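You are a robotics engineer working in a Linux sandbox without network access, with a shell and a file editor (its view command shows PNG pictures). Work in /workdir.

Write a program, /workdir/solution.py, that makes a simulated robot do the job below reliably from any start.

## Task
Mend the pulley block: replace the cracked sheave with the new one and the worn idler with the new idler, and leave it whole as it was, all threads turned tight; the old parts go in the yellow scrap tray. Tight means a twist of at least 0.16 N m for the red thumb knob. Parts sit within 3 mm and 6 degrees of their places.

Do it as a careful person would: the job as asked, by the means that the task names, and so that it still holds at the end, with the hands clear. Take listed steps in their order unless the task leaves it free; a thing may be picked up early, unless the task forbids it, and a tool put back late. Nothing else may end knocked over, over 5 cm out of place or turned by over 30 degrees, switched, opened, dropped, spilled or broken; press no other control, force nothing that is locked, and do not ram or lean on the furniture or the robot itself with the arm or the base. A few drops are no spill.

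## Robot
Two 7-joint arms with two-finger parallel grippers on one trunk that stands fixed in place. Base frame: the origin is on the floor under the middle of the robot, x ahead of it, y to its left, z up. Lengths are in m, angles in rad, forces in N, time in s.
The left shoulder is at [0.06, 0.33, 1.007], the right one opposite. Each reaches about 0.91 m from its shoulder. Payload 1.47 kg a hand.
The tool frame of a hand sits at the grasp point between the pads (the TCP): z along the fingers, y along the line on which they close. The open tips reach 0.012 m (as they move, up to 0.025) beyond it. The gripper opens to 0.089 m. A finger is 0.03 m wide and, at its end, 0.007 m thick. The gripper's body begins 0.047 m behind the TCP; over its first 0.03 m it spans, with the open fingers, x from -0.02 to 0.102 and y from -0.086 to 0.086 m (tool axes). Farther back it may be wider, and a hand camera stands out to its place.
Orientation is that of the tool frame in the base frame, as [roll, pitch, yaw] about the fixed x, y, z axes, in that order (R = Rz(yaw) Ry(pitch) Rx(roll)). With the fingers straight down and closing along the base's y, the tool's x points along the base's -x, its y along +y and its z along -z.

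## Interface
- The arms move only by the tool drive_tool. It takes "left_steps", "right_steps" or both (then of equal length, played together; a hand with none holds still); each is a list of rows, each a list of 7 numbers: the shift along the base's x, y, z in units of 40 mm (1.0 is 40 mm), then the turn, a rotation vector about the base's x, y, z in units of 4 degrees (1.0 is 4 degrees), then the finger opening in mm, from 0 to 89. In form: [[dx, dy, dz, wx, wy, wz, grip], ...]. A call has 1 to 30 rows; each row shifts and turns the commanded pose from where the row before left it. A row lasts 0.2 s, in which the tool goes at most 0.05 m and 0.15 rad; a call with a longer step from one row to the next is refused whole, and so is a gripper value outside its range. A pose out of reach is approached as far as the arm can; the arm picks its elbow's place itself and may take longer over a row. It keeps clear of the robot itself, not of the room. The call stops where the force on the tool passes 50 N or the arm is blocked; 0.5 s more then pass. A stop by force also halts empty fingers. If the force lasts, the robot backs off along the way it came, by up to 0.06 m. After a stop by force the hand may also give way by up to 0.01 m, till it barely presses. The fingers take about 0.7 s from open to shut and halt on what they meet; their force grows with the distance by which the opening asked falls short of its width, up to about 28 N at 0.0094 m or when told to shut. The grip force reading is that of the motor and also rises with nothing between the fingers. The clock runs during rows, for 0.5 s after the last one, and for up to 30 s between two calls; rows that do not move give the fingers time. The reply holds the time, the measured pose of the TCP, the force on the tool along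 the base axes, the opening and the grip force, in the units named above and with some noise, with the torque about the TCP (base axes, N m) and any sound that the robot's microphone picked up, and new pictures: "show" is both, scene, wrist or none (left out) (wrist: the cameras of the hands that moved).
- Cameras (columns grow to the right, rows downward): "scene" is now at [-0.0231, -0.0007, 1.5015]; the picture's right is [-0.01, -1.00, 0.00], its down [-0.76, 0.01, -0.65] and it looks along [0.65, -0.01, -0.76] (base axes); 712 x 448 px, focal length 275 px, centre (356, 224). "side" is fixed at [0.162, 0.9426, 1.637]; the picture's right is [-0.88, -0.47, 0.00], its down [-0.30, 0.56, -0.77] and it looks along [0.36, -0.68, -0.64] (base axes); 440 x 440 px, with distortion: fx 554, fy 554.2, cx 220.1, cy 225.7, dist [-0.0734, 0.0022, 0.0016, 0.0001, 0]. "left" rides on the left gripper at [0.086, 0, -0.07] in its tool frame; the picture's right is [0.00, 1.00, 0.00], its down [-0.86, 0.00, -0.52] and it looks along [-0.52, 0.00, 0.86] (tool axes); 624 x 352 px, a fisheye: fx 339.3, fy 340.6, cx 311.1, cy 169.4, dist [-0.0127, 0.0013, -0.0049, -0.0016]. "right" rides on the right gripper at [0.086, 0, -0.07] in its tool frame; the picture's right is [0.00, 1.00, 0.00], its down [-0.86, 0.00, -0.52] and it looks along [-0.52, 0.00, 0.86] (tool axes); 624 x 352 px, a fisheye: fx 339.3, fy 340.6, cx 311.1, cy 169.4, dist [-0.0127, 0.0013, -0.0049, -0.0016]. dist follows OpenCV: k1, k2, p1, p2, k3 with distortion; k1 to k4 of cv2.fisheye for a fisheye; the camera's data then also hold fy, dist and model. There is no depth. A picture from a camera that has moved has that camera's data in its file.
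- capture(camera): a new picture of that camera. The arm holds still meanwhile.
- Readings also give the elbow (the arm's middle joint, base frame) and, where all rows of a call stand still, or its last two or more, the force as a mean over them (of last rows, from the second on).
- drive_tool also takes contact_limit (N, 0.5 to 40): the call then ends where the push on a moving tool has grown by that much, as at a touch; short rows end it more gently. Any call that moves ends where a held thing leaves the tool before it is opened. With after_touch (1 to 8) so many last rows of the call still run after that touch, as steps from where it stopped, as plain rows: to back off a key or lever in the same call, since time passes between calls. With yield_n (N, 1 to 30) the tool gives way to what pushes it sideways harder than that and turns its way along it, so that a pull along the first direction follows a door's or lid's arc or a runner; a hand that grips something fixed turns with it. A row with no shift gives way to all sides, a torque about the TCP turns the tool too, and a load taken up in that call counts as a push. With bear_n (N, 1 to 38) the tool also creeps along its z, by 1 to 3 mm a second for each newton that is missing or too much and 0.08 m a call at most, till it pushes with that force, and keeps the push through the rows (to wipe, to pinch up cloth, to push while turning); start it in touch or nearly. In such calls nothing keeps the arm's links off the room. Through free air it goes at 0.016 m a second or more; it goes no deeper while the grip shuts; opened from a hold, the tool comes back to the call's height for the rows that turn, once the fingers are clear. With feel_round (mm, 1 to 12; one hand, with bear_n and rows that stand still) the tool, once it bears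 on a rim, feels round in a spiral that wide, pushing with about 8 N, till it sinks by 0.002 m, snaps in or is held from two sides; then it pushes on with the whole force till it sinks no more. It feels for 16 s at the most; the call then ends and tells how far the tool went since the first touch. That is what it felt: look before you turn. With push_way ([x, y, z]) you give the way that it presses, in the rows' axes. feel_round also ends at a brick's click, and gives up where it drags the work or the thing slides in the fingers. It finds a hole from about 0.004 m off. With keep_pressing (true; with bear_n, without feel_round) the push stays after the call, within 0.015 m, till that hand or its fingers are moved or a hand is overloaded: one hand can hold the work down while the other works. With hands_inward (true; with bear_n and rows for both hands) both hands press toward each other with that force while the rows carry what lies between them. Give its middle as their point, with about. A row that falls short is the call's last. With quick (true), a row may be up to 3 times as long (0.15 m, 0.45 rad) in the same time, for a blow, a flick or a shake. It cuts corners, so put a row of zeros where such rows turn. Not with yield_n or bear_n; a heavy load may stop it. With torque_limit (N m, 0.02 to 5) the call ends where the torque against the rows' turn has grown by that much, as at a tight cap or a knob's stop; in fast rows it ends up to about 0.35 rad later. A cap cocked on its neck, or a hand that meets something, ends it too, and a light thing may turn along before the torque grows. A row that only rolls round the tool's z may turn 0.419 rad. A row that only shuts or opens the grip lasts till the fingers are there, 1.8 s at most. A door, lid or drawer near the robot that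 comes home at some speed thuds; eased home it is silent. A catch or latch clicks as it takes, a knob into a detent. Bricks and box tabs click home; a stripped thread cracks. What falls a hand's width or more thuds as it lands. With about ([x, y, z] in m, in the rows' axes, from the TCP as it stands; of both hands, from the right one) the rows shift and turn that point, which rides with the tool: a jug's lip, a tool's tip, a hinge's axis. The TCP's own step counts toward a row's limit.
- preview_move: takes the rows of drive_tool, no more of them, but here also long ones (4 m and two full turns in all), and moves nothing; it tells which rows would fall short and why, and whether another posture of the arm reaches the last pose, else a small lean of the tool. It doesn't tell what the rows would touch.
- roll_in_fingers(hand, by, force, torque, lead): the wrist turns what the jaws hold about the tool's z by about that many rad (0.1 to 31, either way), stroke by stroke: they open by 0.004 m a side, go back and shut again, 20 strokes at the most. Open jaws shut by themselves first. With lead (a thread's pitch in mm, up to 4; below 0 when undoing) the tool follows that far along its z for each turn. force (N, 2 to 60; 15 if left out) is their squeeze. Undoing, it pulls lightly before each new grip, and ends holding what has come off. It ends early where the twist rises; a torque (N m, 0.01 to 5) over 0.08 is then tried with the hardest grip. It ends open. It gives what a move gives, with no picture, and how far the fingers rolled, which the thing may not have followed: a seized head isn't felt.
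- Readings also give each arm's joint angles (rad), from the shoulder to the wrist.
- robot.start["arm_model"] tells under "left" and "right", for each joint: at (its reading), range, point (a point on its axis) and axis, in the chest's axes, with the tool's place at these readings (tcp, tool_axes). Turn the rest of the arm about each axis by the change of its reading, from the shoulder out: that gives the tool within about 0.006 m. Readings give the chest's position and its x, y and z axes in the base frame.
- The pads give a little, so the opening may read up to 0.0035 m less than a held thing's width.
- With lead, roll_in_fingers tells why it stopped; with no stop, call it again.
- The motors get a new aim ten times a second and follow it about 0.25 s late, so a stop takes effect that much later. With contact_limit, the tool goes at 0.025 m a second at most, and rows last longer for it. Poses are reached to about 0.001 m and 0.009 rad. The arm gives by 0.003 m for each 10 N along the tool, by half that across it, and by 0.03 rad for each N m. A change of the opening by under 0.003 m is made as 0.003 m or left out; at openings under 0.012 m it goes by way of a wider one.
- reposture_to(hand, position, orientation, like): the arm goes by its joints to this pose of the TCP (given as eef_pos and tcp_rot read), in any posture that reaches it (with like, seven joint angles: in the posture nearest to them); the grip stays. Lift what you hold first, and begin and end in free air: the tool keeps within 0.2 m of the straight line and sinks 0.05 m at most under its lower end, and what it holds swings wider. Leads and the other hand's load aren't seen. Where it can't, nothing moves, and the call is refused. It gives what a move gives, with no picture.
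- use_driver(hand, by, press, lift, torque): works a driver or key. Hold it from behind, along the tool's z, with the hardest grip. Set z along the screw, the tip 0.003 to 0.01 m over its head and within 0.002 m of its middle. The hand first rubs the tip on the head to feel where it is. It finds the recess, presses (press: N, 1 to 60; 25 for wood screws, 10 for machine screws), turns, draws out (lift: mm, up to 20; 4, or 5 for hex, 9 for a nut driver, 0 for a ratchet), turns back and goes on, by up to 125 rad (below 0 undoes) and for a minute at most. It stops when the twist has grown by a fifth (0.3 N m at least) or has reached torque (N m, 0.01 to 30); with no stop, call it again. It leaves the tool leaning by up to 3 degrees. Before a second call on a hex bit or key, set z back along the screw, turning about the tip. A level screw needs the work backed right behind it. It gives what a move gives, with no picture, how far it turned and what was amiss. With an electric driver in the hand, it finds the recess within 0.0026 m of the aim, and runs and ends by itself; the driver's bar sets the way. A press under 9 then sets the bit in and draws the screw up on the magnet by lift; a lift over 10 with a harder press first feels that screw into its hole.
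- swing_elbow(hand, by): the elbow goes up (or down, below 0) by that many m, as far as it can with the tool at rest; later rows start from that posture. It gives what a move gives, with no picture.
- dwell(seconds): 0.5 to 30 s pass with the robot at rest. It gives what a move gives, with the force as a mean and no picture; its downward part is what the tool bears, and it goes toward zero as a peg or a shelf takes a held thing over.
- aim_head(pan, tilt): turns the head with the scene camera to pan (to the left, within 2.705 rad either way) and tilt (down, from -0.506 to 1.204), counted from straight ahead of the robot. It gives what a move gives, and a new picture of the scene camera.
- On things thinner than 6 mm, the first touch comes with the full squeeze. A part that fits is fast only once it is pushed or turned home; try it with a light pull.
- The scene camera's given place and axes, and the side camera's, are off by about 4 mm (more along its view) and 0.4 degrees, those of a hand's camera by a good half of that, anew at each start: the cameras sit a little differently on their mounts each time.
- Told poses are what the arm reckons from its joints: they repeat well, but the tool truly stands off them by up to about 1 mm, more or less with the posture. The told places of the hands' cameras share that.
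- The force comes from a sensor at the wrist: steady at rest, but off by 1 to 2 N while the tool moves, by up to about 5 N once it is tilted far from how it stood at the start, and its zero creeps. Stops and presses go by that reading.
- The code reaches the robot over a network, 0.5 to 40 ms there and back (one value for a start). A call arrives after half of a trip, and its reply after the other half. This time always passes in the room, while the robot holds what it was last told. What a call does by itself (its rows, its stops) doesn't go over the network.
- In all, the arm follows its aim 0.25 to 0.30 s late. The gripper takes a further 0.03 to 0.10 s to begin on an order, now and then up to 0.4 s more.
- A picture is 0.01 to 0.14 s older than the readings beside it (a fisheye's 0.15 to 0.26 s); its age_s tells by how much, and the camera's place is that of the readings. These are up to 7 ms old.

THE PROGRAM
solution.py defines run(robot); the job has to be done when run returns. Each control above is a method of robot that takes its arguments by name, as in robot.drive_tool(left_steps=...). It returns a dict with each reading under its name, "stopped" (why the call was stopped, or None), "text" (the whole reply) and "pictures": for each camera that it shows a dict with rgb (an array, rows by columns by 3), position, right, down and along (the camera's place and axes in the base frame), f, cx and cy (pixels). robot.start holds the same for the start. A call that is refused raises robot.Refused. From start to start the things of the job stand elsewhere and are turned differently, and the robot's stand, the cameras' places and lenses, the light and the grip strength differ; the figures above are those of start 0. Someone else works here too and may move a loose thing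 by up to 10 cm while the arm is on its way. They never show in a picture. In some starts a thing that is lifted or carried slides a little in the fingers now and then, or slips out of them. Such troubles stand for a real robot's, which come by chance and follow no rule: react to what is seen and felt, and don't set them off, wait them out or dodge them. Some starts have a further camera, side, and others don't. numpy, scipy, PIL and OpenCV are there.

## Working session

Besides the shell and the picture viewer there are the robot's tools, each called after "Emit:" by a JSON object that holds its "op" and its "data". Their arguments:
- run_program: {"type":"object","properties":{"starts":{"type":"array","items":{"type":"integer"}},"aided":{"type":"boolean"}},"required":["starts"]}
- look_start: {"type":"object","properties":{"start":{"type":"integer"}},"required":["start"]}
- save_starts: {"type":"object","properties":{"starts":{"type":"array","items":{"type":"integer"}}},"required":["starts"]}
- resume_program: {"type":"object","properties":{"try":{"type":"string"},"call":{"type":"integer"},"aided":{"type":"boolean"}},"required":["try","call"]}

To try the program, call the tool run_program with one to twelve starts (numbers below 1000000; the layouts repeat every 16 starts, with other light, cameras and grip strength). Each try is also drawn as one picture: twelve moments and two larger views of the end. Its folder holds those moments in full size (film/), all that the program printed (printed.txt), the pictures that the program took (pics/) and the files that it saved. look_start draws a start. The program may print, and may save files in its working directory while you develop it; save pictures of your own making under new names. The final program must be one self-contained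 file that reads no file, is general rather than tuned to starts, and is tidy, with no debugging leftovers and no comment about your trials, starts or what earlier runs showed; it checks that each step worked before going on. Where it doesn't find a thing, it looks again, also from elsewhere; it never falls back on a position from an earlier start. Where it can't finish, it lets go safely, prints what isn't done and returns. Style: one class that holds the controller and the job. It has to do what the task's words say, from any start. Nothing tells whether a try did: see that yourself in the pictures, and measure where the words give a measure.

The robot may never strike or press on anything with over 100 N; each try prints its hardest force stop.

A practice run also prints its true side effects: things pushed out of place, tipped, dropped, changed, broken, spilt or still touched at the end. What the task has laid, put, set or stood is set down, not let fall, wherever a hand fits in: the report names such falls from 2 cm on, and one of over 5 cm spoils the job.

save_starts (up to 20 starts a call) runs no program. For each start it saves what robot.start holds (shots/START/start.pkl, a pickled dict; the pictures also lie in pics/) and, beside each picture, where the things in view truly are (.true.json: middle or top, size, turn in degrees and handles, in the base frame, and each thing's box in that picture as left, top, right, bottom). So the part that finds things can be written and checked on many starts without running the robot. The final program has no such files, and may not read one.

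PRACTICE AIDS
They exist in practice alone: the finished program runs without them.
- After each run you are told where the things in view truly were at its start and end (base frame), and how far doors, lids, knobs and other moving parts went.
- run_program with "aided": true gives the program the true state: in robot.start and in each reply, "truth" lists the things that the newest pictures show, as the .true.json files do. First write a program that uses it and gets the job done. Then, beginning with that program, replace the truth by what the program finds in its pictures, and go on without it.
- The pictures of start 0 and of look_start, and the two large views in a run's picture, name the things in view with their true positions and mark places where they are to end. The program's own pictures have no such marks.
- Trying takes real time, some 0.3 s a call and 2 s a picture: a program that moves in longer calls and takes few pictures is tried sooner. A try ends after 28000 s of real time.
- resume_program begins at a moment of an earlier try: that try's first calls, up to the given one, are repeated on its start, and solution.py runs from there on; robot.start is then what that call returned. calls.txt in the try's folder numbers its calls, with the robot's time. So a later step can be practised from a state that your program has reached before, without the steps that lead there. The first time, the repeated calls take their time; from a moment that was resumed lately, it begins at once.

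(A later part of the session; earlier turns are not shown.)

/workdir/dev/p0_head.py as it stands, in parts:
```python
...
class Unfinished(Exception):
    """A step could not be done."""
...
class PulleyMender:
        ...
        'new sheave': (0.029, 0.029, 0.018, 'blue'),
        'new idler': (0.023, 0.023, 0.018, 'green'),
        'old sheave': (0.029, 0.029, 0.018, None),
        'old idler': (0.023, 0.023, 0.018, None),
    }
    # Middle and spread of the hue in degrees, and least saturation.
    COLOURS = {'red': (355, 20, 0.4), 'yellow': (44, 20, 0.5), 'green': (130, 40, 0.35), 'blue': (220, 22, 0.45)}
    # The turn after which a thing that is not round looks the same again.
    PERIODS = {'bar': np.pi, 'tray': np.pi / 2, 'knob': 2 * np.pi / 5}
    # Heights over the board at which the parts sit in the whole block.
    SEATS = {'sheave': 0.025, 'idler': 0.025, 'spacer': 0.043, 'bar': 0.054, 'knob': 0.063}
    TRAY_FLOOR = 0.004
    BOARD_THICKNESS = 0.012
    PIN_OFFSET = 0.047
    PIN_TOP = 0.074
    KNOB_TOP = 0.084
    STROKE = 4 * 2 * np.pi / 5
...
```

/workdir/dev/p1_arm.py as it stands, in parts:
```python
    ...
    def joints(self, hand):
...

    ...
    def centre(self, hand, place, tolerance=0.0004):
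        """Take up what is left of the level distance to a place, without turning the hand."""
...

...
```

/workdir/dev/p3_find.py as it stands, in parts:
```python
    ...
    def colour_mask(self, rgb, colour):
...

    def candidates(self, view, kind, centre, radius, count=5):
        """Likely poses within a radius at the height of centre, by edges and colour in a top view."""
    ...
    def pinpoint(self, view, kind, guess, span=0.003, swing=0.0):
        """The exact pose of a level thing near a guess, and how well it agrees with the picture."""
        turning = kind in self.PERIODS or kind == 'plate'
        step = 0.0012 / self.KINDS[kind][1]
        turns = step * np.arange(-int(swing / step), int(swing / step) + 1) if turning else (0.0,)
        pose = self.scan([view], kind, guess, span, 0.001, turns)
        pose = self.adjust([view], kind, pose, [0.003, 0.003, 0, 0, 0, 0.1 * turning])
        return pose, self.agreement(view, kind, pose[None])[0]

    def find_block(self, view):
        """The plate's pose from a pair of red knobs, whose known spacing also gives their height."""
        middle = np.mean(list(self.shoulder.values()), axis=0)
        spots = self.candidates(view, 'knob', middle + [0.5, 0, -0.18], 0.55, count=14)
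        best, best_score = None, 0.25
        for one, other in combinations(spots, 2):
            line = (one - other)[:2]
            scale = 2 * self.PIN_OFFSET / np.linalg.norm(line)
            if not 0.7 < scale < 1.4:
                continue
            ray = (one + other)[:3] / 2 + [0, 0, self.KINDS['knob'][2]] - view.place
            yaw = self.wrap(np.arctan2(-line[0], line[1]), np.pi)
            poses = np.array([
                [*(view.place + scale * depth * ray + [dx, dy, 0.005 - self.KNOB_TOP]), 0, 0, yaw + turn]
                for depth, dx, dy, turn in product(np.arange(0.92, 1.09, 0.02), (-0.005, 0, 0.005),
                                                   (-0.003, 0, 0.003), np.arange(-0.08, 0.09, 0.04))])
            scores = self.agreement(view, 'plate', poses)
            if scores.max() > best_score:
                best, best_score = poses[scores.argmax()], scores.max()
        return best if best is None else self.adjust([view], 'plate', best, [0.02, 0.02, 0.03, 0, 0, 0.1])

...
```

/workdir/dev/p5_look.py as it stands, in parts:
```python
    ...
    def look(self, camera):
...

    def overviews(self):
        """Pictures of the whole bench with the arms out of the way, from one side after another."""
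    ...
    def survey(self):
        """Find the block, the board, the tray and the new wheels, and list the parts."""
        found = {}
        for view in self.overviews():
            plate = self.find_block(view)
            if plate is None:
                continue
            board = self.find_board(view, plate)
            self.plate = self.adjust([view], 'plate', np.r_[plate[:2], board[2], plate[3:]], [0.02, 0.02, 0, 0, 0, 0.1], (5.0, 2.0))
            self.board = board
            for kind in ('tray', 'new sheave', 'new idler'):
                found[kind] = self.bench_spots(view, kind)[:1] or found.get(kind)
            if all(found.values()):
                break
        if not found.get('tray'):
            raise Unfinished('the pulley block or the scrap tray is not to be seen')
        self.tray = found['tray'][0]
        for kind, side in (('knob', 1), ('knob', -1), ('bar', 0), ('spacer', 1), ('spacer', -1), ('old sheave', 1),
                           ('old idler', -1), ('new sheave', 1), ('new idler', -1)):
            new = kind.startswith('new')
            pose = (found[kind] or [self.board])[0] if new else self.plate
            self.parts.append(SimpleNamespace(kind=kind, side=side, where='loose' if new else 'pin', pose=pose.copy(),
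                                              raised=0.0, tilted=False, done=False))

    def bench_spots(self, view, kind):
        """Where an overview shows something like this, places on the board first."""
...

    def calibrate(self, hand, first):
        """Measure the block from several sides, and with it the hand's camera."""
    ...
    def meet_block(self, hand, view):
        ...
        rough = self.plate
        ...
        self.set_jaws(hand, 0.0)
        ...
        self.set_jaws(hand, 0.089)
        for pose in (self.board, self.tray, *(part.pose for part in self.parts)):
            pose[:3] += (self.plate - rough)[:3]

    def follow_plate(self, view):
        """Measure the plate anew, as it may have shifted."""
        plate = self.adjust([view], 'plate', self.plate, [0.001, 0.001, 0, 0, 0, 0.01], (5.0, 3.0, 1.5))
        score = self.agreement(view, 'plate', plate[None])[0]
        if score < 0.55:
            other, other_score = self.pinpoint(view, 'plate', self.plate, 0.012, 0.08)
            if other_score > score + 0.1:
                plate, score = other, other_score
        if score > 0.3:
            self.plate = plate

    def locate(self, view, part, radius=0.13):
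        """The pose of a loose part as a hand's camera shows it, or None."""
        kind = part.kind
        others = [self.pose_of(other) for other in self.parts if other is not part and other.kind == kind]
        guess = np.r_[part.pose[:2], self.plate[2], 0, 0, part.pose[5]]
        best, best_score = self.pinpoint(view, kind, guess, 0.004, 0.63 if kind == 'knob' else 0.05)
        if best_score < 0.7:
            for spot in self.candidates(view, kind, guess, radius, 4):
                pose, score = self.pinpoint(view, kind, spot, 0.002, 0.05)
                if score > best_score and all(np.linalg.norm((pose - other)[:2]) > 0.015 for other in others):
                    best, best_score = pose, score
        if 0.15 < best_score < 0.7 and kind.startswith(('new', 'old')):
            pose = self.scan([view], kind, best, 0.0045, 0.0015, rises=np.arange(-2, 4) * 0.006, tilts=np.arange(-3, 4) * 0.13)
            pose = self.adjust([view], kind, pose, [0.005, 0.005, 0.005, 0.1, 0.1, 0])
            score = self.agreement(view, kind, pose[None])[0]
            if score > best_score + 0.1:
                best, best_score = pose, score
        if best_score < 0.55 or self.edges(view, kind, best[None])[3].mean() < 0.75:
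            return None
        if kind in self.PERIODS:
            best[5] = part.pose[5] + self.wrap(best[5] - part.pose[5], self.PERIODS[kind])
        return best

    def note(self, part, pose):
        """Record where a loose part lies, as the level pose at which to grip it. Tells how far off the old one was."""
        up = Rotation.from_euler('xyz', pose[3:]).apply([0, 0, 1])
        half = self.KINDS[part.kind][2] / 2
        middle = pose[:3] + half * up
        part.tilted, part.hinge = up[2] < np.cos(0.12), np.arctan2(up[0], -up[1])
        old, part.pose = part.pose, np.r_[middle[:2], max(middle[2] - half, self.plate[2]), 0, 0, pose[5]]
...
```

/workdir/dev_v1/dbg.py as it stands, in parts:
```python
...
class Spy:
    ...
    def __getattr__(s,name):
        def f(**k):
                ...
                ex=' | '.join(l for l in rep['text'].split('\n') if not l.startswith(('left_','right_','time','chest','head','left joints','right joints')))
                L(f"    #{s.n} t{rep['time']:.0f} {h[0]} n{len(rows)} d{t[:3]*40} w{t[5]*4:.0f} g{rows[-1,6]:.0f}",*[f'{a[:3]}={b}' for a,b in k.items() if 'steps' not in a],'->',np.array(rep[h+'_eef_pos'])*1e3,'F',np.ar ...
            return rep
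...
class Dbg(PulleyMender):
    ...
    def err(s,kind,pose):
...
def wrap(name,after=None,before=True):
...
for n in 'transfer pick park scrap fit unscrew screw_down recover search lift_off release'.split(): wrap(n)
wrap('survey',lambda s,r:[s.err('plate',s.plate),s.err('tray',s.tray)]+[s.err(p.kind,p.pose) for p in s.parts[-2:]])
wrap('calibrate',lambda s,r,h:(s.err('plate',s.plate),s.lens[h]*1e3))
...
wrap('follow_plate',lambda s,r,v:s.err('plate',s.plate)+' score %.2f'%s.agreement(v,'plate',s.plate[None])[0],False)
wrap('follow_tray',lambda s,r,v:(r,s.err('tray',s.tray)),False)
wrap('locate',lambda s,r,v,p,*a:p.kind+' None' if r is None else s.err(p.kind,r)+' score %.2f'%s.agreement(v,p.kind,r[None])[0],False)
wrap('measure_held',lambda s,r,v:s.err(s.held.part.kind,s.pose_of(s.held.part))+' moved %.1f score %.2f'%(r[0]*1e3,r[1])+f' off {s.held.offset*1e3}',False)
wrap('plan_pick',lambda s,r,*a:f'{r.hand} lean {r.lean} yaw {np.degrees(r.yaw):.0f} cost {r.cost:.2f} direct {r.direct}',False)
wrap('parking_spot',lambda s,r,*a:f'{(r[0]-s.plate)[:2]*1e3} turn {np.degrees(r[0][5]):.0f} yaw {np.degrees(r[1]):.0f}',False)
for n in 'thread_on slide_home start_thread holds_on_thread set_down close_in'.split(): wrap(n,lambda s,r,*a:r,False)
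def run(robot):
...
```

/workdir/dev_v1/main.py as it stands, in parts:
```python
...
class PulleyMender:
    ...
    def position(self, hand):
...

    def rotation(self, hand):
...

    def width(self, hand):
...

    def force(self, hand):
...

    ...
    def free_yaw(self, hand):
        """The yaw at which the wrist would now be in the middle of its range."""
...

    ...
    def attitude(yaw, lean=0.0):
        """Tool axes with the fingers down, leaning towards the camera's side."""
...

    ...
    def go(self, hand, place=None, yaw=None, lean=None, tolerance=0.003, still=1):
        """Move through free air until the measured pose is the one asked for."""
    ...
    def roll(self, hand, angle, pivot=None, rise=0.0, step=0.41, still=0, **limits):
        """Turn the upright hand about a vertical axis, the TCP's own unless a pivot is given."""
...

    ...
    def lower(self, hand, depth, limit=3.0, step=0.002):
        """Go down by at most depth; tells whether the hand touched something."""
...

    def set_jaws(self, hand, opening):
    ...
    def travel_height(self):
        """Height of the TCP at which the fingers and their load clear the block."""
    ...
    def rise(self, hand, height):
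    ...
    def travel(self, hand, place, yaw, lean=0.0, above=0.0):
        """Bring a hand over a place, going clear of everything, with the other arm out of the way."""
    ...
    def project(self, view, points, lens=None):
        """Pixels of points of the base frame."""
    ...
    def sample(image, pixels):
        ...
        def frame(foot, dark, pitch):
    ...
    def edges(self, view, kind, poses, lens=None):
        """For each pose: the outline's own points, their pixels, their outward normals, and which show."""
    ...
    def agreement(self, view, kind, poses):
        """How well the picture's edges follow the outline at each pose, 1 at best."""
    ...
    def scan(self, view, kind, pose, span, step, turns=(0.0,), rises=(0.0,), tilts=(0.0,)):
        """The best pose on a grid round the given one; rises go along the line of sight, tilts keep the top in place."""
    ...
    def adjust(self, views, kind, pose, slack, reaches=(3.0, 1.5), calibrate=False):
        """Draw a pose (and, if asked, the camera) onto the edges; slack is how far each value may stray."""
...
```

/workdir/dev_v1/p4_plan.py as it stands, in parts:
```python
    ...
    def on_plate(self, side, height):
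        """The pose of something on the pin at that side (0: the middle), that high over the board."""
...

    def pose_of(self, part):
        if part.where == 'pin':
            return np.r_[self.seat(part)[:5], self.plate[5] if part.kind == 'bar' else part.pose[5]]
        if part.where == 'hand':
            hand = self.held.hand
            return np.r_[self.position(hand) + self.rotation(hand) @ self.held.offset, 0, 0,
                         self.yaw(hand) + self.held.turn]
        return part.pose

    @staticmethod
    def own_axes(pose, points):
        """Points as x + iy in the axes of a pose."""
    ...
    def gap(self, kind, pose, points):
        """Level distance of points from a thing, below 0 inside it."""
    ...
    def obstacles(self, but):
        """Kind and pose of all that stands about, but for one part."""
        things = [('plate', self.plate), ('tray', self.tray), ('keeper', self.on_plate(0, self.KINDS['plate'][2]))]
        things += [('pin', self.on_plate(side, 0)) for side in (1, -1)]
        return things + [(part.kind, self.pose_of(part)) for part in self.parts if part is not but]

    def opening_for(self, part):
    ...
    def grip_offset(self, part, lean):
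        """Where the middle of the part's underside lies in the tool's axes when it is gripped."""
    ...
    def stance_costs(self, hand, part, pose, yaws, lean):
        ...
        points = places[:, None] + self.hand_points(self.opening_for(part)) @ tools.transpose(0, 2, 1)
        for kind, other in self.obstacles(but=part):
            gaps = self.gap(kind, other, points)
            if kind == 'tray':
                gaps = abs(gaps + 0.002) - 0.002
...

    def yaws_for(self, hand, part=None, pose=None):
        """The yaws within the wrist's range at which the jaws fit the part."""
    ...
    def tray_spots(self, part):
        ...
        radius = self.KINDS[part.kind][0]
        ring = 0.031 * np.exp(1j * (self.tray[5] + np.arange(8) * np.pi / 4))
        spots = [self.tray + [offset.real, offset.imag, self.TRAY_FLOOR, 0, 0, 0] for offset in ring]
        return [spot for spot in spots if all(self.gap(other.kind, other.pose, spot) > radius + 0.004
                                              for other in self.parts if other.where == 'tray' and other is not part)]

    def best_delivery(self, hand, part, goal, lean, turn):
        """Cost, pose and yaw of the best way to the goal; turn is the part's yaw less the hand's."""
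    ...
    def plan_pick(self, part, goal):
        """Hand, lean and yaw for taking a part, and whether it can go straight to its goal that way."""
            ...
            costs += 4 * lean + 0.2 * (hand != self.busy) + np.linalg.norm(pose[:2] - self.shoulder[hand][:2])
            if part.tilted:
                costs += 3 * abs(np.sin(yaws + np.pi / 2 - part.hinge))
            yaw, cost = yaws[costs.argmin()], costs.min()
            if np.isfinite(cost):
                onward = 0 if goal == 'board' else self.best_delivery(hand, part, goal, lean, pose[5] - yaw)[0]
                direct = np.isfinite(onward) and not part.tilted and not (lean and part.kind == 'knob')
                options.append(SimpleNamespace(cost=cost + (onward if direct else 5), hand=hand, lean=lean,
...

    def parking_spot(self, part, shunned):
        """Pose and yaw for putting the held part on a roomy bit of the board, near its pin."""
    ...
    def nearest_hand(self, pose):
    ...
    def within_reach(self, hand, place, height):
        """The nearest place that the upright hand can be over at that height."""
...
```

View /workdir/pics/m.png

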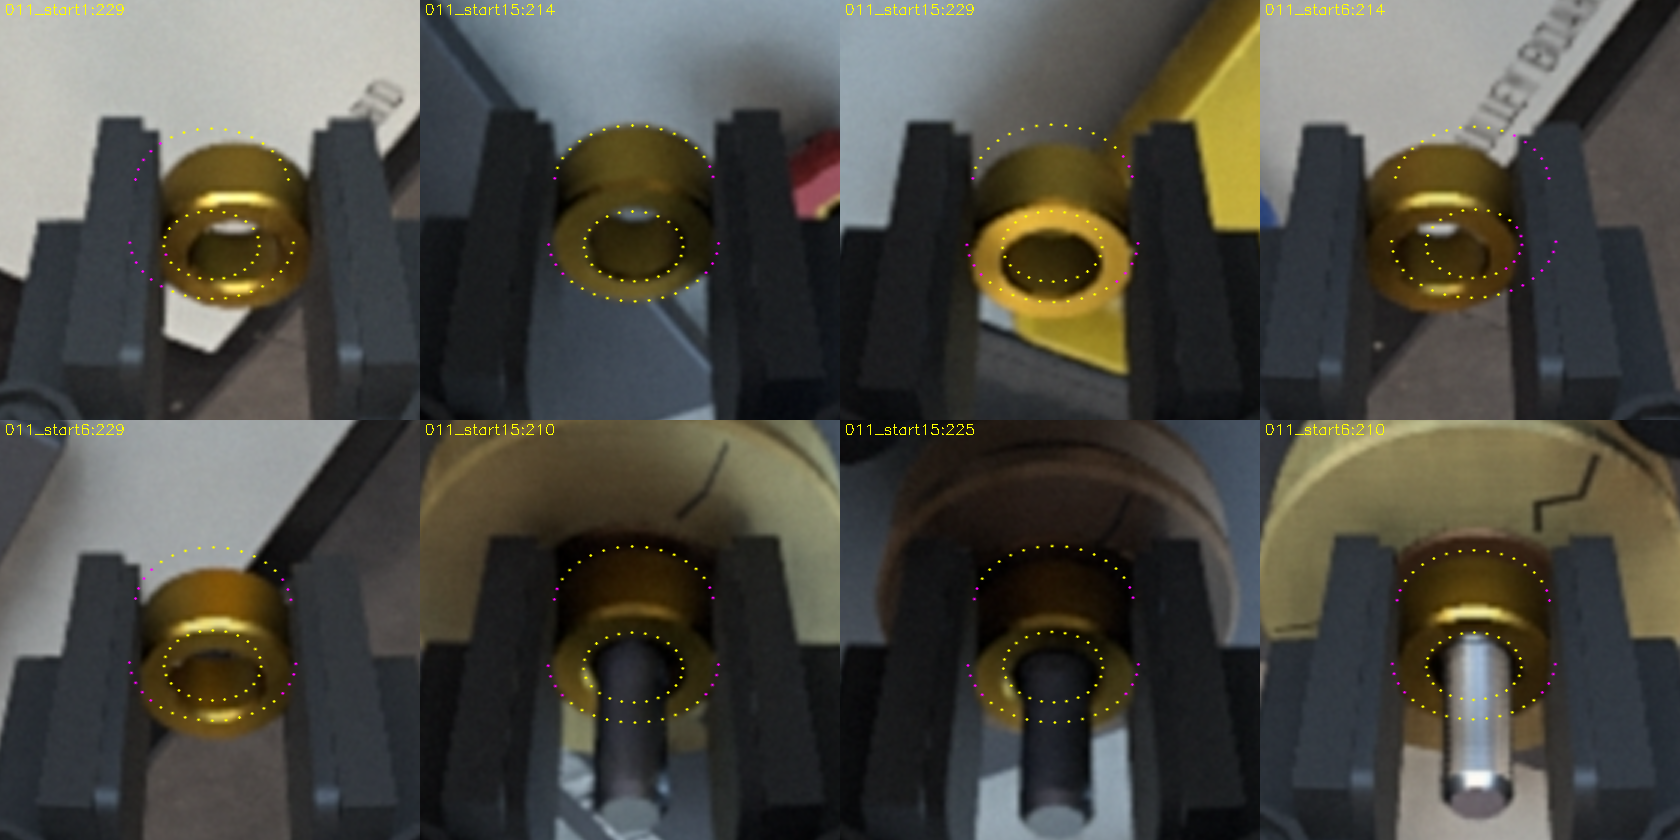

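```bash
cd /workdir && python - <<'E'
def sub(f,a,b,n=1):
    s=open(f).read(); assert a in s,(f,a); open(f,'w').write(s.replace(a,b) if n==0 else s.replace(a,b,n))
f='dev/p0_head.py'
sub(f,"PERIODS = {'bar': np.pi, ","PERIODS = {'plate': np.pi, 'bar': np.pi, ")
f='dev/p3_find.py'
sub(f,'''        """The exact pose of a level thing near a guess, and how well it agrees with the picture."""
        turning = kind in self.PERIODS or kind == 'plate'
''','''        """The exact pose of a thing at the height and tilt of a guess, and how well it agrees with the picture."""
        turning = kind in self.PERIODS
''')
sub(f,'''    def find_block(self, view):''','''    def free_fit(self, views, kind, pose):
        """The pose of a thing that may lie higher, lower or tilted, and how well it agrees with the pictures."""
        a, b = self.KINDS[kind][:2]
        pose = self.scan(views, kind, pose, 0.003, 0.001, rises=np.arange(-0.016, 0.05, 0.002))
        tilts = np.arange(-4, 5) * 0.0035 / max(b, 0.024)
        pose = self.scan(views, kind, pose, 0.003, 0.0015, rises=np.arange(-2, 3) * 0.004, tilts=tilts)
        pose = self.adjust(views, kind, pose, [0.005, 0.005, 0.005, 0.003 / a, 0.003 / b, 0.1 * (kind in self.PERIODS)])
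        return pose, np.mean([self.agreement(view, kind, pose[None])[0] for view in views])

    def top_of(self, kind, pose, points=((0, 0),)):
        """Points of a thing's upper face in the base frame."""
        local = np.c_[points, np.full(len(points), self.KINDS[kind][2])]
        return pose[:3] + Rotation.from_euler('xyz', pose[3:]).apply(local)

    def has_its_colour(self, view, kind, pose):
        """Whether the picture has the right colour there; an old wheel must not have that of a new one."""
        a, _, _, colour = self.KINDS[kind]
        turn = np.arange(24) * np.pi / 12
        points = self.top_of(kind, pose, 0.78 * a * np.c_[np.cos(turn), np.sin(turn)])
        rgb = self.sample(view.rgb, self.project(view, points)[None])
        if colour:
            return self.colour_mask(rgb, colour).mean() > 0.25
        return (self.colour_mask(rgb, 'blue') | self.colour_mask(rgb, 'green')).mean() < 0.5

    def find_block(self, view):''')
f='dev/p4_plan.py'
sub(f,'''    def pose_of(self, part):
        if part.where == 'pin':
            return np.r_[self.seat(part)[:5], self.plate[5] if part.kind == 'bar' else part.pose[5]]
''','''    def in_tray(self, spot):
        """The pose of something on the tray's floor at x + iy of the tray's axes."""
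        offset = spot * np.exp(1j * self.tray.pose[5])
        return self.tray.pose + [offset.real, offset.imag, self.TRAY_FLOOR, 0, 0, 0]

    @staticmethod
    def tilt(part):
        """Which way and how far a part leans, as x + iy."""
        return complex(*Rotation.from_euler('xyz', part.pose[3:]).apply([0, 0, 1])[:2])

    def pose_of(self, part):
        """The level pose at which a part is to be gripped or avoided."""
        if part.where == 'pin':
            return np.r_[self.seat(part)[:5], self.plate[5] if part.kind == 'bar' else part.pose[5]]
        if part.where == 'tray':
            return self.in_tray(part.spot)
''')
sub(f,'''                         self.yaw(hand) + self.held.turn]
        return part.pose
''','''                         self.yaw(hand) + self.held.turn]
        middle = (part.pose[:3] + self.top_of(part.kind, part.pose)[0]) / 2
        foot = middle[2] - self.KINDS[part.kind][2] / 2
        return np.r_[middle[:2], max(foot, self.plate[2]) if self.tilt(part) else foot, 0, 0, part.pose[5]]
''')
sub(f,'''        things = [('plate', self.plate), ('tray', self.tray), ('keeper', self.on_plate(0, self.KINDS['plate'][2]))]
        things += [('pin', self.on_plate(side, 0)) for side in (1, -1)]
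''','''        things = [('plate', self.plate), ('keeper', self.on_plate(0, self.KINDS['plate'][2]))]
        for side in (1, -1):
            things += [('pin', self.on_plate(side, 0)), ('spacer', self.on_plate(side, self.KINDS['plate'][2]))]
''')
sub(f,'''        for kind, other in self.obstacles(but=part):
            gaps = self.gap(kind, other, points)
''','''        for kind, other in self.obstacles(but=part) + [('board', np.r_[self.board[:2], self.plate[2], self.board[3:]])]:
            gaps = self.gap(kind, other, points)
''')
sub(f,'''        ring = 0.031 * np.exp(1j * (self.tray[5] + np.arange(8) * np.pi / 4))
        spots = [self.tray + [offset.real, offset.imag, self.TRAY_FLOOR, 0, 0, 0] for offset in ring]
        return [spot for spot in spots if all(self.gap(other.kind, other.pose, spot) > radius + 0.004
                                              for other in self.parts if other.where == 'tray' and other is not part)]
''','''        spots = [self.in_tray(spot) for spot in 0.031 * np.exp(0.25j * np.pi * np.arange(8))]
        spots += [self.in_tray(spot) for spot in (0.07 - radius) * (1 + 1j) * 1j ** np.arange(4)]
        return [spot for spot in spots if all(self.gap(other.kind, self.pose_of(other), spot) > radius + 0.004
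                                              for other in self.parts if other.where == 'tray')]
''')
sub(f,'''            if part.tilted:
                costs += 3 * abs(np.sin(yaws + np.pi / 2 - part.hinge))
''','''            costs += 10 * abs((self.tilt(part) * np.exp(-1j * yaws)).imag)
''')
sub(f,"and not part.tilted and","and not self.tilt(part) and")
s=open('dev/p5_look.py').read()
i=s.index("    def follow_plate(")
s=s[:i]+'''    def follow_plate(self, view):
        """Measure the plate anew, as it may have shifted. Tells by how much."""
        plate = self.adjust([view], 'plate', self.plate, [0.001, 0.001, 0, 0, 0, 0.01], (5.0, 3.0, 1.5))
        score = self.agreement(view, 'plate', plate[None])[0]
        if score < 0.55:
            guesses = [self.plate] + (self.candidates(view, 'plate', self.plate, 0.12, 2) if score < 0.3 else [])
            other, other_score = max((self.pinpoint(view, 'plate', guess, 0.012, 0.08) for guess in guesses),
                                     key=lambda fit: fit[1])
            if other_score > score + 0.1:
                plate, score = other, other_score
        if score < 0.3:
            return 0.0
        plate[5] = self.plate[5] + self.wrap(plate[5] - self.plate[5], np.pi)
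        old, self.plate = self.plate, plate
        return np.linalg.norm((plate - old)[:2])

    def could_be(self, view, part, pose):
        """Whether what the picture shows at a pose can be this part: in full view, of its colour, and no other."""
        kind = part.kind
        if self.edges(view, kind, pose[None])[3].mean() < (0.55 if kind == 'tray' else 0.75):
            return False
        top = self.top_of(kind, pose)[0]
        for other, other_pose in self.obstacles(but=part):
            if other == kind or other[:3] == kind[:3] == 'old':
                other_top = self.top_of(other, other_pose)[0]
                behind = view.place + (top - view.place) * (other_top - view.place)[2] / (top - view.place)[2]
                if np.linalg.norm(behind - other_top) < 0.014:
                    return False
        return self.has_its_colour(view, kind, pose)

    def locate(self, view, part, radius=0.13):
        """The pose of a loose part as a hand's camera shows it, or None."""
        kind = part.kind

        def fits():
            yield self.pinpoint(view, kind, part.pose, 0.004, 0.63 if kind == 'knob' else 0.05)
            near_misses = []
            for level in (0, self.KINDS['plate'][2], -self.BOARD_THICKNESS)[:1 if kind == 'tray' else 3]:
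                for spot in self.candidates(view, kind, np.r_[part.pose[:2], self.plate[2] + level], radius, 4):
                    pose, score = self.pinpoint(view, kind, spot, 0.002, 0.05)
                    yield pose, score
                    if kind != 'tray' and self.could_be(view, part, pose):
                        near_misses.append((pose, score))
            for pose, _ in sorted(near_misses, key=lambda fit: -fit[1])[:3]:
                pose, score = self.free_fit([view], kind, pose)
                yield pose, score - 0.07

        best, best_score = None, 0.45
        for pose, score in fits():
            if score > best_score and self.could_be(view, part, pose):
                best, best_score = pose, score
                if score > (0.55 if kind == 'tray' else 0.68):
                    break
        if best is not None and kind in self.PERIODS and not best[3:5].any():
            best[5] = part.pose[5] + self.wrap(best[5] - part.pose[5], self.PERIODS[kind])
        return best

    def note(self, part, pose):
        """Record where a loose part lies. Tells whether that is clearly not where it was thought to be."""
        change, part.pose = pose - part.pose, pose
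        turned = abs(change[5]) * self.KINDS[part.kind][1] * (part.kind in self.PERIODS)
        moved = max(np.linalg.norm(change[:3]), 0.5 * turned, 0.04 * np.hypot(*change[3:5])) > 0.008
        part.sure &= not moved
        return moved

    def follow_parts(self, view, but):
        """Update the loose parts that a picture shows to have moved. Tells whether there were any."""
        moved = False
        for part in self.parts:
            if part is not but and part.where == 'loose' and part.kind != 'tray':
                if self.edges(view, part.kind, part.pose[None])[3].mean() > 0.75:
                    pose = self.locate(view, part)
                    if pose is not None and np.linalg.norm((pose - part.pose)[:2]) > 0.012:
                        moved |= self.note(part, pose)
        return moved

    def examine(self, part, view):
        """Add a look from the other side, which shows how high a loose part lies and how it is tilted."""
        hand = view.hand
        yaw = self.yaw(hand) - np.copysign(2.4, self.yaw(hand) - self.middle_yaw[hand])
        self.travel(hand, self.within_reach(hand, part.pose, self.travel_height()), yaw)
        views = [view, self.look(hand)]
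        pose, score = self.free_fit(views, part.kind, part.pose)
        if score < 0.4:
            return
        part.pose, part.sure = pose, True
        if abs(self.tilt(part)) < 0.003 / self.KINDS[part.kind][1]:
            levels = self.plate[2] + np.array([0, self.KINDS['plate'][2], -self.BOARD_THICKNESS, pose[2] - self.plate[2]])
            level = levels[abs(levels - pose[2]) < 0.004][0]
            part.pose = self.adjust(views, part.kind, np.r_[pose[:2], level, 0, 0, pose[5]],
                                    [0.003, 0.003, 0, 0, 0, 0.1 * (part.kind in self.PERIODS)])

    def search(self, part, hand):
        """Look for a missing thing: from higher up and other sides, then all over the board. Gives the view."""
        def places():
            yield part.pose
            if self.KINDS[part.kind][3]:
                yield from self.bench_spots(next(self.overviews()), part.kind)[:3]
            for along, across in product((0.0, 0.15, -0.15, 0.3, -0.3), (-0.1, 0.05)):
                shift = complex(across, along) * np.exp(1j * self.board[5])
                yield self.board + [shift.real, shift.imag, 0, 0, 0, 0]

        for index, place in enumerate(places()):
            hand = self.nearest_hand(place) if index else hand
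            part.pose, part.sure = np.r_[place[:2], self.plate[2], 0, 0, part.pose[5]], False
            for turn in (0.0, 1.6, -1.6)[:3 if index == 0 else 2 if index < 4 else 1]:
                over = self.within_reach(hand, place, self.travel_height() + 0.04)
                self.jaws[hand] = 0.089
                self.travel(hand, over, self.middle_yaw[hand] + turn, above=0.04)
                view = self.look(hand)
                pose = self.locate(view, part, 0.16)
                if pose is not None:
                    part.pose = pose
                    return view
        raise Unfinished(f'the {part.kind} is not to be found')

    def refit_held(self, view, changes, margin):
        """Take the change of the held part's pose that the picture likes best, if it is better by a margin."""
        held = self.held
        guess = self.pose_of(held.part)
        scores = self.agreement(view, held.part.kind, guess + np.r_[np.zeros((1, 6)), changes])
        if scores.max() > max(scores[0] + margin, 0.35):
            change = changes[scores.argmax() - 1]
            held.offset = held.offset + change[:3] @ view.tool
            held.turn += change[5]

    def measure_grip(self, view):
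        """Measure where along the pads the gripped part lies while it still rests."""
        kind = self.held.part.kind
        across = np.arange(-6, 7) * 0.00025 if kind == 'knob' else [0.0]
        turns = {'knob': np.arange(-10, 11) * 0.04, 'bar': np.arange(-20, 21) * 0.002}.get(kind, [0.0])
        grid = np.array(list(product(np.arange(-20, 21) * 0.00025, across, turns)))
        shifts = (grid[:, 0] + 1j * grid[:, 1]) * np.exp(1j * self.yaw(view.hand))
        self.refit_held(view, np.c_[shifts.real, shifts.imag, np.zeros((len(grid), 3)), grid[:, 2]], 0.0)

    def measure_slide(self, view):
        """Measure how far the lifted part has slid down between the fingers."""
        drops = np.arange(-0.003, self.KINDS[self.held.part.kind][2], 0.0005)
        self.refit_held(view, np.outer(drops, [0, 0, -1, 0, 0, 0]), 0.15)
'''
s=s.replace('''        self.tray = found['tray'][0]
        for kind, side in (('knob', 1), ('knob', -1), ('bar', 0), ('spacer', 1), ('spacer', -1), ('old sheave', 1),
                           ('old idler', -1), ('new sheave', 1), ('new idler', -1)):
            new = kind.startswith('new')
            pose = (found[kind] or [self.board])[0] if new else self.plate
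            self.parts.append(SimpleNamespace(kind=kind, side=side, where='loose' if new else 'pin', pose=pose.copy(),
                                              raised=0.0, tilted=False, done=False))
''','''        for kind, side in (('knob', 1), ('knob', -1), ('bar', 0), ('spacer', 1), ('spacer', -1), ('old sheave', 1),
                           ('old idler', -1), ('new sheave', 1), ('new idler', -1), ('tray', 0)):
            loose = kind in found
            pose = (found[kind] or [self.board])[0] if loose else self.plate
            self.parts.append(SimpleNamespace(kind=kind, side=side, where='loose' if loose else 'pin', pose=pose.copy(),
                                              sure=not loose, raised=0.0, spot=0j, done=kind == 'tray'))
        self.tray = self.parts[-1]
''')
s=s.replace('''        for pose in (self.board, self.tray, *(part.pose for part in self.parts)):
            pose[:3] += (self.plate - rough)[:3]
''','''        for pose in (self.board, *(part.pose for part in self.parts)):
            pose[:3] += (self.plate - rough)[:3]
''')
open('dev/p5_look.py','w').write(s)
E
cat > dev/p6_hand.py <<'E'

    # ------------------------------------------------------------------ taking and putting

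    def grip_place(self, part, yaw, lean):
        return self.pose_of(part)[:3] - self.attitude(yaw, lean) @ self.grip_offset(part, lean)

    def grasp(self, hand, part, lean):
        """Shut the fingers on a part. Tells whether it is between them."""
        pose, free_force = self.pose_of(part), self.force(hand)
        self.set_jaws(hand, 0.0)
        if abs(self.width(hand) + 0.001 - 2 * self.KINDS[part.kind][0]) > 0.004:
            self.set_jaws(hand, self.opening_for(part))
            return False
        offset = (pose[:3] - self.position(hand)) @ self.rotation(hand)
        self.held = SimpleNamespace(hand=hand, part=part, lean=lean, width=self.width(hand), offset=offset * [1, 0, 1],
                                    turn=pose[5] - self.yaw(hand), free_force=free_force)
        part.where = 'hand'
        return True

    def ungrip(self, where):
        """Open the fingers where they are."""
        hand, part = self.held.hand, self.held.part
        part.pose = self.pose_of(part)
        part.where, self.held = where, None
        self.set_jaws(hand, self.opening_for(part) - 0.002)

    def release(self, where):
        """Let go of the part and go up."""
        hand, self.held.part.sure = self.held.hand, True
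        self.ungrip(where)
        self.rise(hand, self.travel_height())

    def pick(self, part, goal):
        """Take a part off its pin or the board. Tells whether it can go straight to its goal."""
        for _ in range(10):
            plan = self.plan_pick(part, goal)
            hand, on_pin = plan.hand, part.where == 'pin'
            self.jaws[hand] = self.opening_for(part) + 0.01 * bool(self.tilt(part))
            self.travel(hand, self.grip_place(part, plan.yaw, plan.lean), plan.yaw, plan.lean)
            view = self.look(hand)
            if self.follow_parts(view, but=part):
                continue
            if self.follow_plate(view) > 0.008 if on_pin else not self.approach(part, plan, view):
                continue
            if self.close_in(part, plan):
                if not on_pin:
                    self.measure_grip(self.look(hand))
                self.lift_off(hand, part)
                return plan.direct
            if on_pin and not part.sure:
                part.where, part.pose = 'loose', self.pose_of(part)
            part.sure = False
        raise Unfinished(f'the {part.kind} cannot be gripped')

    def approach(self, part, plan, view):
        """Go down to just over a loose part, as long as it lies where the plan has it."""
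        for near in (False, True):
            view = self.look(plan.hand) if near else view
            pose = self.locate(view, part)
            if pose is None:
                self.examine(part, self.search(part, plan.hand))
                return False
            self.note(part, pose)
            if not part.sure:
                self.examine(part, view)
                return False
            if part.kind in self.PERIODS:
                yaws = self.yaws_for(plan.hand, part, part.pose)
                plan.yaw = yaws[np.argmin(abs(yaws - plan.yaw))]
            if not near:
                self.go(plan.hand, self.over(part, plan, 0.012), plan.yaw, plan.lean, still=2)
        return True

    def over(self, part, plan, clearance):
        """The TCP's place with the open fingers just over a part."""
        a, _, height, _ = self.KINDS[part.kind]
        return self.grip_place(part, plan.yaw, plan.lean) + [0, 0, height + clearance + a * abs(self.tilt(part))]

    def close_in(self, part, plan):
        """Feel the way down round a part and grip it."""
        hand = plan.hand
        place = self.grip_place(part, plan.yaw, plan.lean)
        above = self.over(part, plan, 0.006 if part.sure else 0.05)
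        self.go(hand, above, plan.yaw, plan.lean)
        self.centre(hand, above, 0.0008)
        if self.lower(hand, self.position(hand)[2] - place[2], 4.0, 0.004):
            if self.position(hand)[2] > place[2] + 0.004:
                return False
            self.shift(hand, [0, 0, 0.001])
        return self.grasp(hand, part, plan.lean)

    def lift_off(self, hand, part):
        """Lift the held part, with care while it is on its pin."""
        for _ in range(5):
            pose = self.pose_of(part)
            rest = self.plate[2] + self.PIN_TOP + 0.004 - pose[2]
            if rest < 0.001 or not self.over_pin(pose) or not self.shift(hand, [0, 0, rest], 0.005, contact_limit=6.0):
                return self.rise(hand, self.travel_height())
            self.shift(hand, [0, 0, -0.002], still=2)
            self.give_way(hand)
        raise Unfinished(f'the {part.kind} is stuck on its pin')

    def over_pin(self, pose):
        return min(np.linalg.norm((pose - self.on_plate(side, 0))[:2]) for side in (1, 0, -1)) < 0.008

    def give_way(self, hand):
        """Move a little the way the held part is being pushed sideways."""
        push = (self.force(hand) - self.held.free_force)[:2]
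        self.shift(hand, [*np.clip(0.00025 * push, -0.001, 0.001), 0])

    def carry_place(self, pose, yaw):
        """Where the TCP has to be for the held part to be at a pose."""
        return pose[:3] - self.attitude(yaw, self.held.lean) @ self.held.offset

    def carry(self, pose, yaw):
        """Carry the held part over a pose and look at it there."""
        hand = self.held.hand
        self.travel(hand, self.carry_place(pose, yaw), yaw, self.held.lean)
        view = self.look(hand)
        self.measure_slide(view)
        return view

    def set_down(self, pose, yaw, where, trusting):
        """Lower the held part till it rests at a pose, and let go. Tells whether the way was free."""
        hand, part = self.held.hand, self.held.part
        place = self.carry_place(pose, yaw)
        a, _, height, _ = self.KINDS[part.kind]
        allowed = 0.005 + a * abs(self.tilt(part)) + height * trusting
        self.go(hand, place + [0, 0, 0.034], yaw, self.held.lean)
        touched = self.lower(hand, 0.026, step=0.005) or self.lower(hand, 0.016)
        if not touched or self.position(hand)[2] - place[2] > allowed:
            return False
        level = not self.tilt(part)
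        self.release(where)
        part.pose[2], part.sure = pose[2], level
        return True

    def park(self, part):
        """Put the held part on a free bit of the board."""
        shunned = []
        for _ in range(6):
            pose, yaw = self.parking_spot(part, shunned)
            if self.follow_parts(self.carry(pose, yaw), but=part):
                continue
            if self.set_down(pose, yaw, 'loose', trusting=len(shunned) > 0):
                return
            shunned.append((part.kind, pose))
        raise Unfinished(f'the {part.kind} cannot be put down')

    def scrap(self, part):
        """Lay the held old wheel in the tray, or on the board if the tray has to be looked for."""
        for attempt in range(5):
            cost, pose, yaw = self.best_delivery(self.held.hand, part, 'tray', self.held.lean, self.held.turn)
            if not np.isfinite(cost):
                break
            spot = self.own_axes(self.tray.pose, pose)
            tray = self.locate(self.carry(pose, yaw), self.tray)
            if tray is None:
                self.tray.sure = False
                break
            if not self.note(self.tray, tray) and self.set_down(self.in_tray(spot), yaw, 'tray', trusting=attempt > 1):
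                part.spot = self.own_axes(self.tray.pose, part.pose)
                return
        self.park(part)
E
cat > dev/p7_fit.py <<'E'

    # ------------------------------------------------------------------ pins and threads

    def fit(self, part):
        """Put the held part on its pin; if it won't go, park it for a new grip."""
        hand, failures = self.held.hand, 0
        for _ in range(5):
            cost, seat, yaw = self.best_delivery(hand, part, 'pin', self.held.lean, self.held.turn)
            if failures == 2 or not np.isfinite(cost):
                break
            if part.kind == 'knob':
                yaw = self.middle_yaw[hand] + self.STROKE / 2
            if self.follow_plate(self.carry(seat, yaw)) > 0.004:
                continue
            if part.kind == 'knob' and self.start_knob(part, yaw):
                return self.screw_down(part)
            if part.kind != 'knob' and self.thread_on(part, yaw):
                return self.release('pin')
            failures += 1
        self.park(part)

    def pin_top(self, part, yaw):
        """Bring the held part just over its pin. Gives the TCP's place at which it would touch the pin's top."""
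        top = self.carry_place(np.r_[self.seat(part)[:2], self.plate[2] + self.PIN_TOP], yaw)
        self.go(self.held.hand, top + [0, 0, 0.016], yaw, self.held.lean, tolerance=0.001)
        self.held.free_force = self.force(self.held.hand)
        self.lower(self.held.hand, 0.011, step=0.004)
        return top

    def probe(self, hand, top, offset):
        """Feel down beside a place, by x + iy. Gives how far below it the hand touched, or None."""
        self.shift(hand, [0, 0, max(top[2] + 0.003 - self.position(hand)[2], 0.001)])
        self.centre(hand, top + [offset.real, offset.imag, 0])
        if self.lower(hand, self.position(hand)[2] - top[2] + 0.009):
            return top[2] - self.position(hand)[2]
        return None

    @staticmethod
    def round_about(spacing, yaw):
        """Offsets as x + iy: none, then a ring of them, then a wider one."""
        ring = np.exp(1j * (yaw + np.array([0, 3, 1, 4, 2, 5]) * np.pi / 3))
        return spacing * np.r_[0, ring, 1.8j * ring]

    def thread_on(self, part, yaw):
        """Lower the held part over its pin, trying round about if it lands on top. Tells whether it went on."""
        hand = self.held.hand
        if part.kind == 'bar':
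            yaw += self.wrap(self.plate[5] - self.held.turn - yaw, np.pi)
        top = self.pin_top(part, yaw)
        for offset in self.round_about(0.0012 if part.kind == 'bar' else 0.002, yaw):
            if self.probe(hand, top, offset) is None:
                return self.slide_home(part)
        return False

    def slide_home(self, part):
        """Slide the held part down its pin to its seat. Tells whether it got there."""
        hand = self.held.hand
        for limit in (3.0, 4.0, 5.0, 6.0, 7.0):
            rest = self.pose_of(part)[2] - self.seat(part)[2]
            if rest < 0.008 or not self.lower(hand, rest - 0.004, limit, 0.005):
                self.lower(hand, 0.01, limit)
            if self.pose_of(part)[2] - self.seat(part)[2] < 0.003:
                return True
            self.give_way(hand)
        self.lift_off(hand, part)
        return False

    def start_knob(self, knob, yaw):
        """Feel for the stud with the held knob and start it on the thread. Tells whether that worked."""
        hand = self.held.hand
        top = self.pin_top(knob, yaw)
        rim = self.probe(hand, top, 0.004j * np.exp(1j * yaw))
        if rim is None:
            return False
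        top[2] -= rim
        for offset in self.round_about(0.0012, yaw):
            sunk = self.probe(hand, top, offset)
            if sunk is not None and sunk > 0.002:
                self.shift(hand, [0, 0, -0.002], still=1)
                self.roll(hand, -self.STROKE, self.pose_of(knob), -self.STROKE_LEAD)
                self.shift(hand, [0, 0, 0.0015])
                if self.holds_on_thread(hand):
                    return True
                self.rise(hand, top[2] + 0.006)
                self.go(hand, yaw=yaw)
        return False

    def holds_on_thread(self, hand):
        """Pull lightly at the held knob. Tells whether the thread keeps it."""
        self.shift(hand, [0, 0, 0.0035], still=2)
        return self.force(hand)[2] < self.held.free_force[2] - 1.8

    def knob_stance(self, knob, yaw):
        """The yaw next to the given one with a lobe facing a jaw, and the TCP's place for gripping so."""
        yaw += self.wrap(knob.pose[5] + np.pi / 2 - yaw, np.pi / 5)
        lobe = 0.001 * np.sign(np.cos(5 * (yaw + np.pi / 2 - knob.pose[5])))
        place = self.grip_place(knob, yaw, 0.0) + lobe * self.attitude(yaw)[:, 1]
        return yaw, place + [0, 0, knob.raised]

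    def regrip_knob(self, hand, knob, direction):
        """With open fingers, wind the wrist back and grip the knob for a stroke in that direction."""
        yaw, place = self.knob_stance(knob, self.free_yaw(hand) - direction * self.STROKE / 2)
        self.go(hand, place, yaw, 0.0, tolerance=0.001)
        self.centre(hand, place, 0.0006)
        if not self.grasp(hand, knob, 0.0):
            raise Unfinished('a knob is not on its stud')
        self.held.offset = (self.seat(knob)[:3] + [0, 0, knob.raised] - self.position(hand)) @ self.rotation(hand)

    def over_knob(self, hand, knob, yaw):
        """Look at a knob on its stud and put the open fingers round it. Tells whether it is there."""
        self.jaws[hand] = self.opening_for(knob)
        for _ in range(3):
            self.travel(hand, self.seat(knob), yaw)
            view = self.look(hand)
            if self.follow_plate(view) < 0.008:
                break
        pose, score = self.pinpoint(view, 'knob', self.seat(knob) + [0, 0, knob.raised, 0, 0, 0], 0.004, 0.63)
        if score < 0.4:
            return False
        knob.pose = pose
        yaw, place = self.knob_stance(knob, yaw)
        self.go(hand, place + [0, 0, 0.024], yaw, 0.0)
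        return not self.lower(hand, 0.023, 4.0, 0.005)

    def unscrew(self, knob):
        """Turn a knob off its stud and put it on the board."""
        hand = self.nearest_hand(self.seat(knob))
        if not self.over_knob(hand, knob, self.middle_yaw[hand] - self.STROKE / 2):
            knob.where, knob.pose, knob.sure = 'loose', self.pose_of(knob), False
            return
        for _ in range(20):
            self.regrip_knob(hand, knob, 1)
            self.roll(hand, self.STROKE, self.seat(knob), self.STROKE_LEAD)
            knob.raised = min(knob.raised + self.STROKE_LEAD, 0.007)
            if not self.holds_on_thread(hand):
                self.lift_off(hand, knob)
                return self.park(knob)
            self.ungrip('pin')
        raise Unfinished('a knob does not come off')

    def screw_down(self, knob):
        """Run the started knob down its thread and tighten it; one that binds early is not sure to be on straight."""
        hand = self.held.hand
        knob.raised = 0.006
        for _ in range(20):
            self.ungrip('pin')
            self.regrip_knob(hand, knob, -1)
            if self.roll(hand, -self.STROKE, self.seat(knob), -self.STROKE_LEAD, torque_limit=0.07):
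                self.ungrip('pin')
                self.regrip_knob(hand, knob, -0.5)
                if self.roll(hand, -0.9, self.seat(knob), step=0.04, torque_limit=self.TIGHT):
                    self.release('pin')
                    knob.sure = knob.raised < 0.0025
                    return
            knob.raised = max(knob.raised - self.STROKE_LEAD, 0.0)
        raise Unfinished('a knob does not get tight')
E
cat > dev/p8_job.py <<'E'

    # ------------------------------------------------------------------ the job

    def transfer(self, part, goal):
        """Bring a part to the board, the tray or its pin, whatever happens on the way."""
        for _ in range(12):
            try:
                if goal == 'tray' and not self.tray.sure:
                    self.search(self.tray, self.nearest_hand(self.tray.pose))
                    self.tray.sure = True
                if part.kind == 'knob' and part.where == 'pin':
                    self.unscrew(part)
                elif not self.pick(part, goal) or goal == 'board':
                    self.park(part)
                elif goal == 'tray':
                    self.scrap(part)
                else:
                    self.fit(part)
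            except Slipped:
                self.recover(part, goal)
            on_board = part.where == 'loose' and abs(part.pose[2] - self.plate[2]) < 0.002 and not self.tilt(part)
            if part.sure and (on_board if goal == 'board' else part.where == goal):
                return
        raise Unfinished(f'the {part.kind} does not get to the {goal}')

    def recover(self, part, goal):
        """Find a part that has slipped out of the fingers; over its pin, it is first felt for there."""
        hand = self.held.hand
        self.ungrip('loose')
        self.rise(hand, self.travel_height())
        part.sure, part.raised = False, 0.007
        if np.linalg.norm((part.pose - self.seat(part))[:2]) < 0.008:
            part.where = 'pin'
            return
        self.examine(part, self.search(part, hand))
        if goal == 'tray' and self.gap('tray', self.tray.pose, self.pose_of(part)) < -self.KINDS[part.kind][0]:
            part.where, part.spot = 'tray', self.own_axes(self.tray.pose, self.pose_of(part))

    def tell_wheels_apart(self, hand):
        """See which pin carries the large wheel."""
        self.travel(hand, self.plate, self.middle_yaw[hand])
        view = self.look(hand)
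        self.follow_plate(view)
        wheels = [part for part in self.parts if part.kind.endswith(('sheave', 'idler'))]
        scores = [sum(self.pinpoint(view, part.kind, self.on_plate(way * part.side, self.SEATS['sheave']))[1]
                      for part in wheels if part.where == 'pin') for way in (1, -1)]
        if scores[1] > scores[0]:
            for part in wheels:
                part.side = -part.side

    def named(self, *kinds):
        return [part for kind in kinds for part in self.parts if part.kind == kind]

    def mend(self):
        self.survey()
        main = self.nearest_hand(self.plate)
        self.calibrate(main, first=True)
        self.calibrate(self.HANDS[main == self.HANDS[0]], first=False)
        for part in self.named('knob', 'bar'):
            self.transfer(part, 'board')
        self.tell_wheels_apart(self.busy)
        for part in self.named('spacer'):
            self.transfer(part, 'board')
        for part in self.named('old idler', 'old sheave'):
            self.transfer(part, 'tray')
            part.done = True
        for part in self.named('new idler', 'new sheave', 'spacer', 'bar', 'knob'):
            self.transfer(part, 'pin')
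            part.done = True

    def let_go(self):
        """Put down what is in hand: on a free bit of the board, or else right where it is."""
        hand, part = self.held.hand, self.held.part
        try:
            try:
                self.lift_off(hand, part)
                self.park(part)
            except (Unfinished, self.robot.Refused):
                self.lower(hand, self.pose_of(part)[2] - self.plate[2] + 0.02, step=0.004)
                self.release('loose')
        except Slipped:
            self.release('loose')

    def work(self):
        try:
            self.mend()
            print('The pulley block is mended.')
        except (Unfinished, self.robot.Refused) as reason:
            left = [part.kind for part in self.parts if not part.done] or ['everything']
            print(f'Stopped: {reason}. Not done: {", ".join(left)}.')
            if self.held:
                self.let_go()
        for hand in self.HANDS:
            self.rest(hand)


def run(robot):
    PulleyMender(robot).work()
E
python - <<'E'
def sub(f,a,b,n=1):
    s=open(f).read(); assert a in s,(f,a); open(f,'w').write(s.replace(a,b) if n==0 else s.replace(a,b,n))
f='/workdir/dev/dbg.py'
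sub(f,"s.err('tray',s.tray)]+[s.err(p.kind,p.pose) for p in s.parts[-2:]]","]+[s.err(p.kind,p.pose) for p in s.parts[-3:]]")
sub(f,"wrap('follow_tray',lambda s,r,v:(r,s.err('tray',s.tray)),False)\n","wrap('examine',lambda s,r,p,v:s.err(p.kind,p.pose)+f' sure {p.sure}',False)\nwrap('probe',lambda s,r,h,t,o:f'off {o*1e3:.1f} miss {(s.position(h)-t)[:2]*1e3} sunk {r and round(r*1e3,1)} F {s.force(h)}',False)\nwrap('unfold',lambda s,r,h,y:np.round(s.joints(h),2).tolist())\n")
sub(f,"wrap('measure_held',lambda s,r,v:s.err(s.held.part.kind,s.pose_of(s.held.part))+' moved %.1f score %.2f'%(r[0]*1e3,r[1])+f' off {s.held.offset*1e3}',False)",
"for n in ('measure_grip','measure_slide'): wrap(n,lambda s,r,v:s.err(s.held.part.kind,s.pose_of(s.held.part))+' score %.2f'%s.agreement(v,s.held.part.kind,s.pose_of(s.held.part)[None])[0]+f' off {s.held.offset*1e3}',False)")
sub(f,"thread_on slide_home start_thread holds","thread_on slide_home start_knob holds")
sub(f,"'j7 %.2f'%rep[h+'_joint angles'][6]","'J',np.array(rep[h+'_joint angles'])[[0,1,2,6]]")
E
sh dev/build.sh; grep -n "self.tray\b" dev/main.py | cut -c1-140; cat dev/t9.py | head -30
```

```text
1348 dev/main.py
70:        self.board = self.plate = self.tray = None
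539:        offset = spot * np.exp(1j * self.tray.pose[5])
540:        return self.tray.pose + [offset.real, offset.imag, self.TRAY_FLOOR, 0, 0, 0]
749:        self.tray = self.parts[-1]
1086:            spot = self.own_axes(self.tray.pose, pose)
1087:            tray = self.locate(self.carry(pose, yaw), self.tray)
1089:                self.tray.sure = False
1091:            if not self.note(self.tray, tray) and self.set_down(self.in_tray(spot), yaw, 'tray', trusting=attempt > 1):
1092:                part.spot = self.own_axes(self.tray.pose, part.pose)
1258:                if goal == 'tray' and not self.tray.sure:
1259:                    self.search(self.tray, self.nearest_hand(self.tray.pose))
1260:                    self.tray.sure = True
1286:        if goal == 'tray' and self.gap('tray', self.tray.pose, self.pose_of(part)) < -self.KINDS[part.kind][0]:
1287:            part.where, part.spot = 'tray', self.own_axes(self.tray.pose, self.pose_of(part))
from off import *
import json,sys
class R:
    Refused=KeyError
    def __init__(s,d): s.start=d
    def capture(s,camera): return s.start
    def aim_head(s,**k): return {}
for s in map(int,sys.argv[1:]):
    d=pickle.load(open(f'shots/{s}/start.pkl','rb')); m=PulleyMender(R(d)); m.rest=lambda h:None
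    t=time.time()
    try: m.survey()
    except Unfinished as e: print(s,e); continue
    print('START',s,m.plate[:3],m.board[:3]-m.plate[:3],m.tray[:2]-m.plate[:2],[p.pose[:2] for p in m.parts[-2:]],'%.1fs'%(time.time()-t))
    o=[]
    for kinds,goal in ((('knob','bar','spacer'),'board'),(('old idler','old sheave'),'tray'),(('new idler','new sheave','spacer','bar','knob'),'pin')):
        for p in m.named(*kinds):
            t=time.time(); pl=m.plan_pick(p,goal); m.busy=pl.hand
            m.held=SimpleNamespace(hand=pl.hand,lean=pl.lean,turn=m.pose_of(p)[5]-pl.yaw,part=p)
            if goal=='board': pose,yaw=m.parking_spot(p,[]); p.where='loose'; c=0
            else: c,pose,yaw=m.best_delivery(pl.hand,p,goal,pl.lean,m.held.turn); p.where=goal
            if pose is None: o.append(f'{p.kind} RELAY'); continue
            p.pose=pose
            o.append(f'{p.kind[-6:]} {pl.hand[0]}{pl.lean or ""} y{np.degrees(pl.yaw):.0f} c{pl.cost:.1f}>{((pose-m.plate)[:2]*1e3).round().astype(int)} y{np.degrees(yaw):.0f}'+(f' T{np.degrees(pose[5]):.0f}' if p.kind=='bar' else '')+(f' {time.time()-t:.1f}s' if time.time()-t>1 else ''))
    print('  ',' | '.join(o))
```

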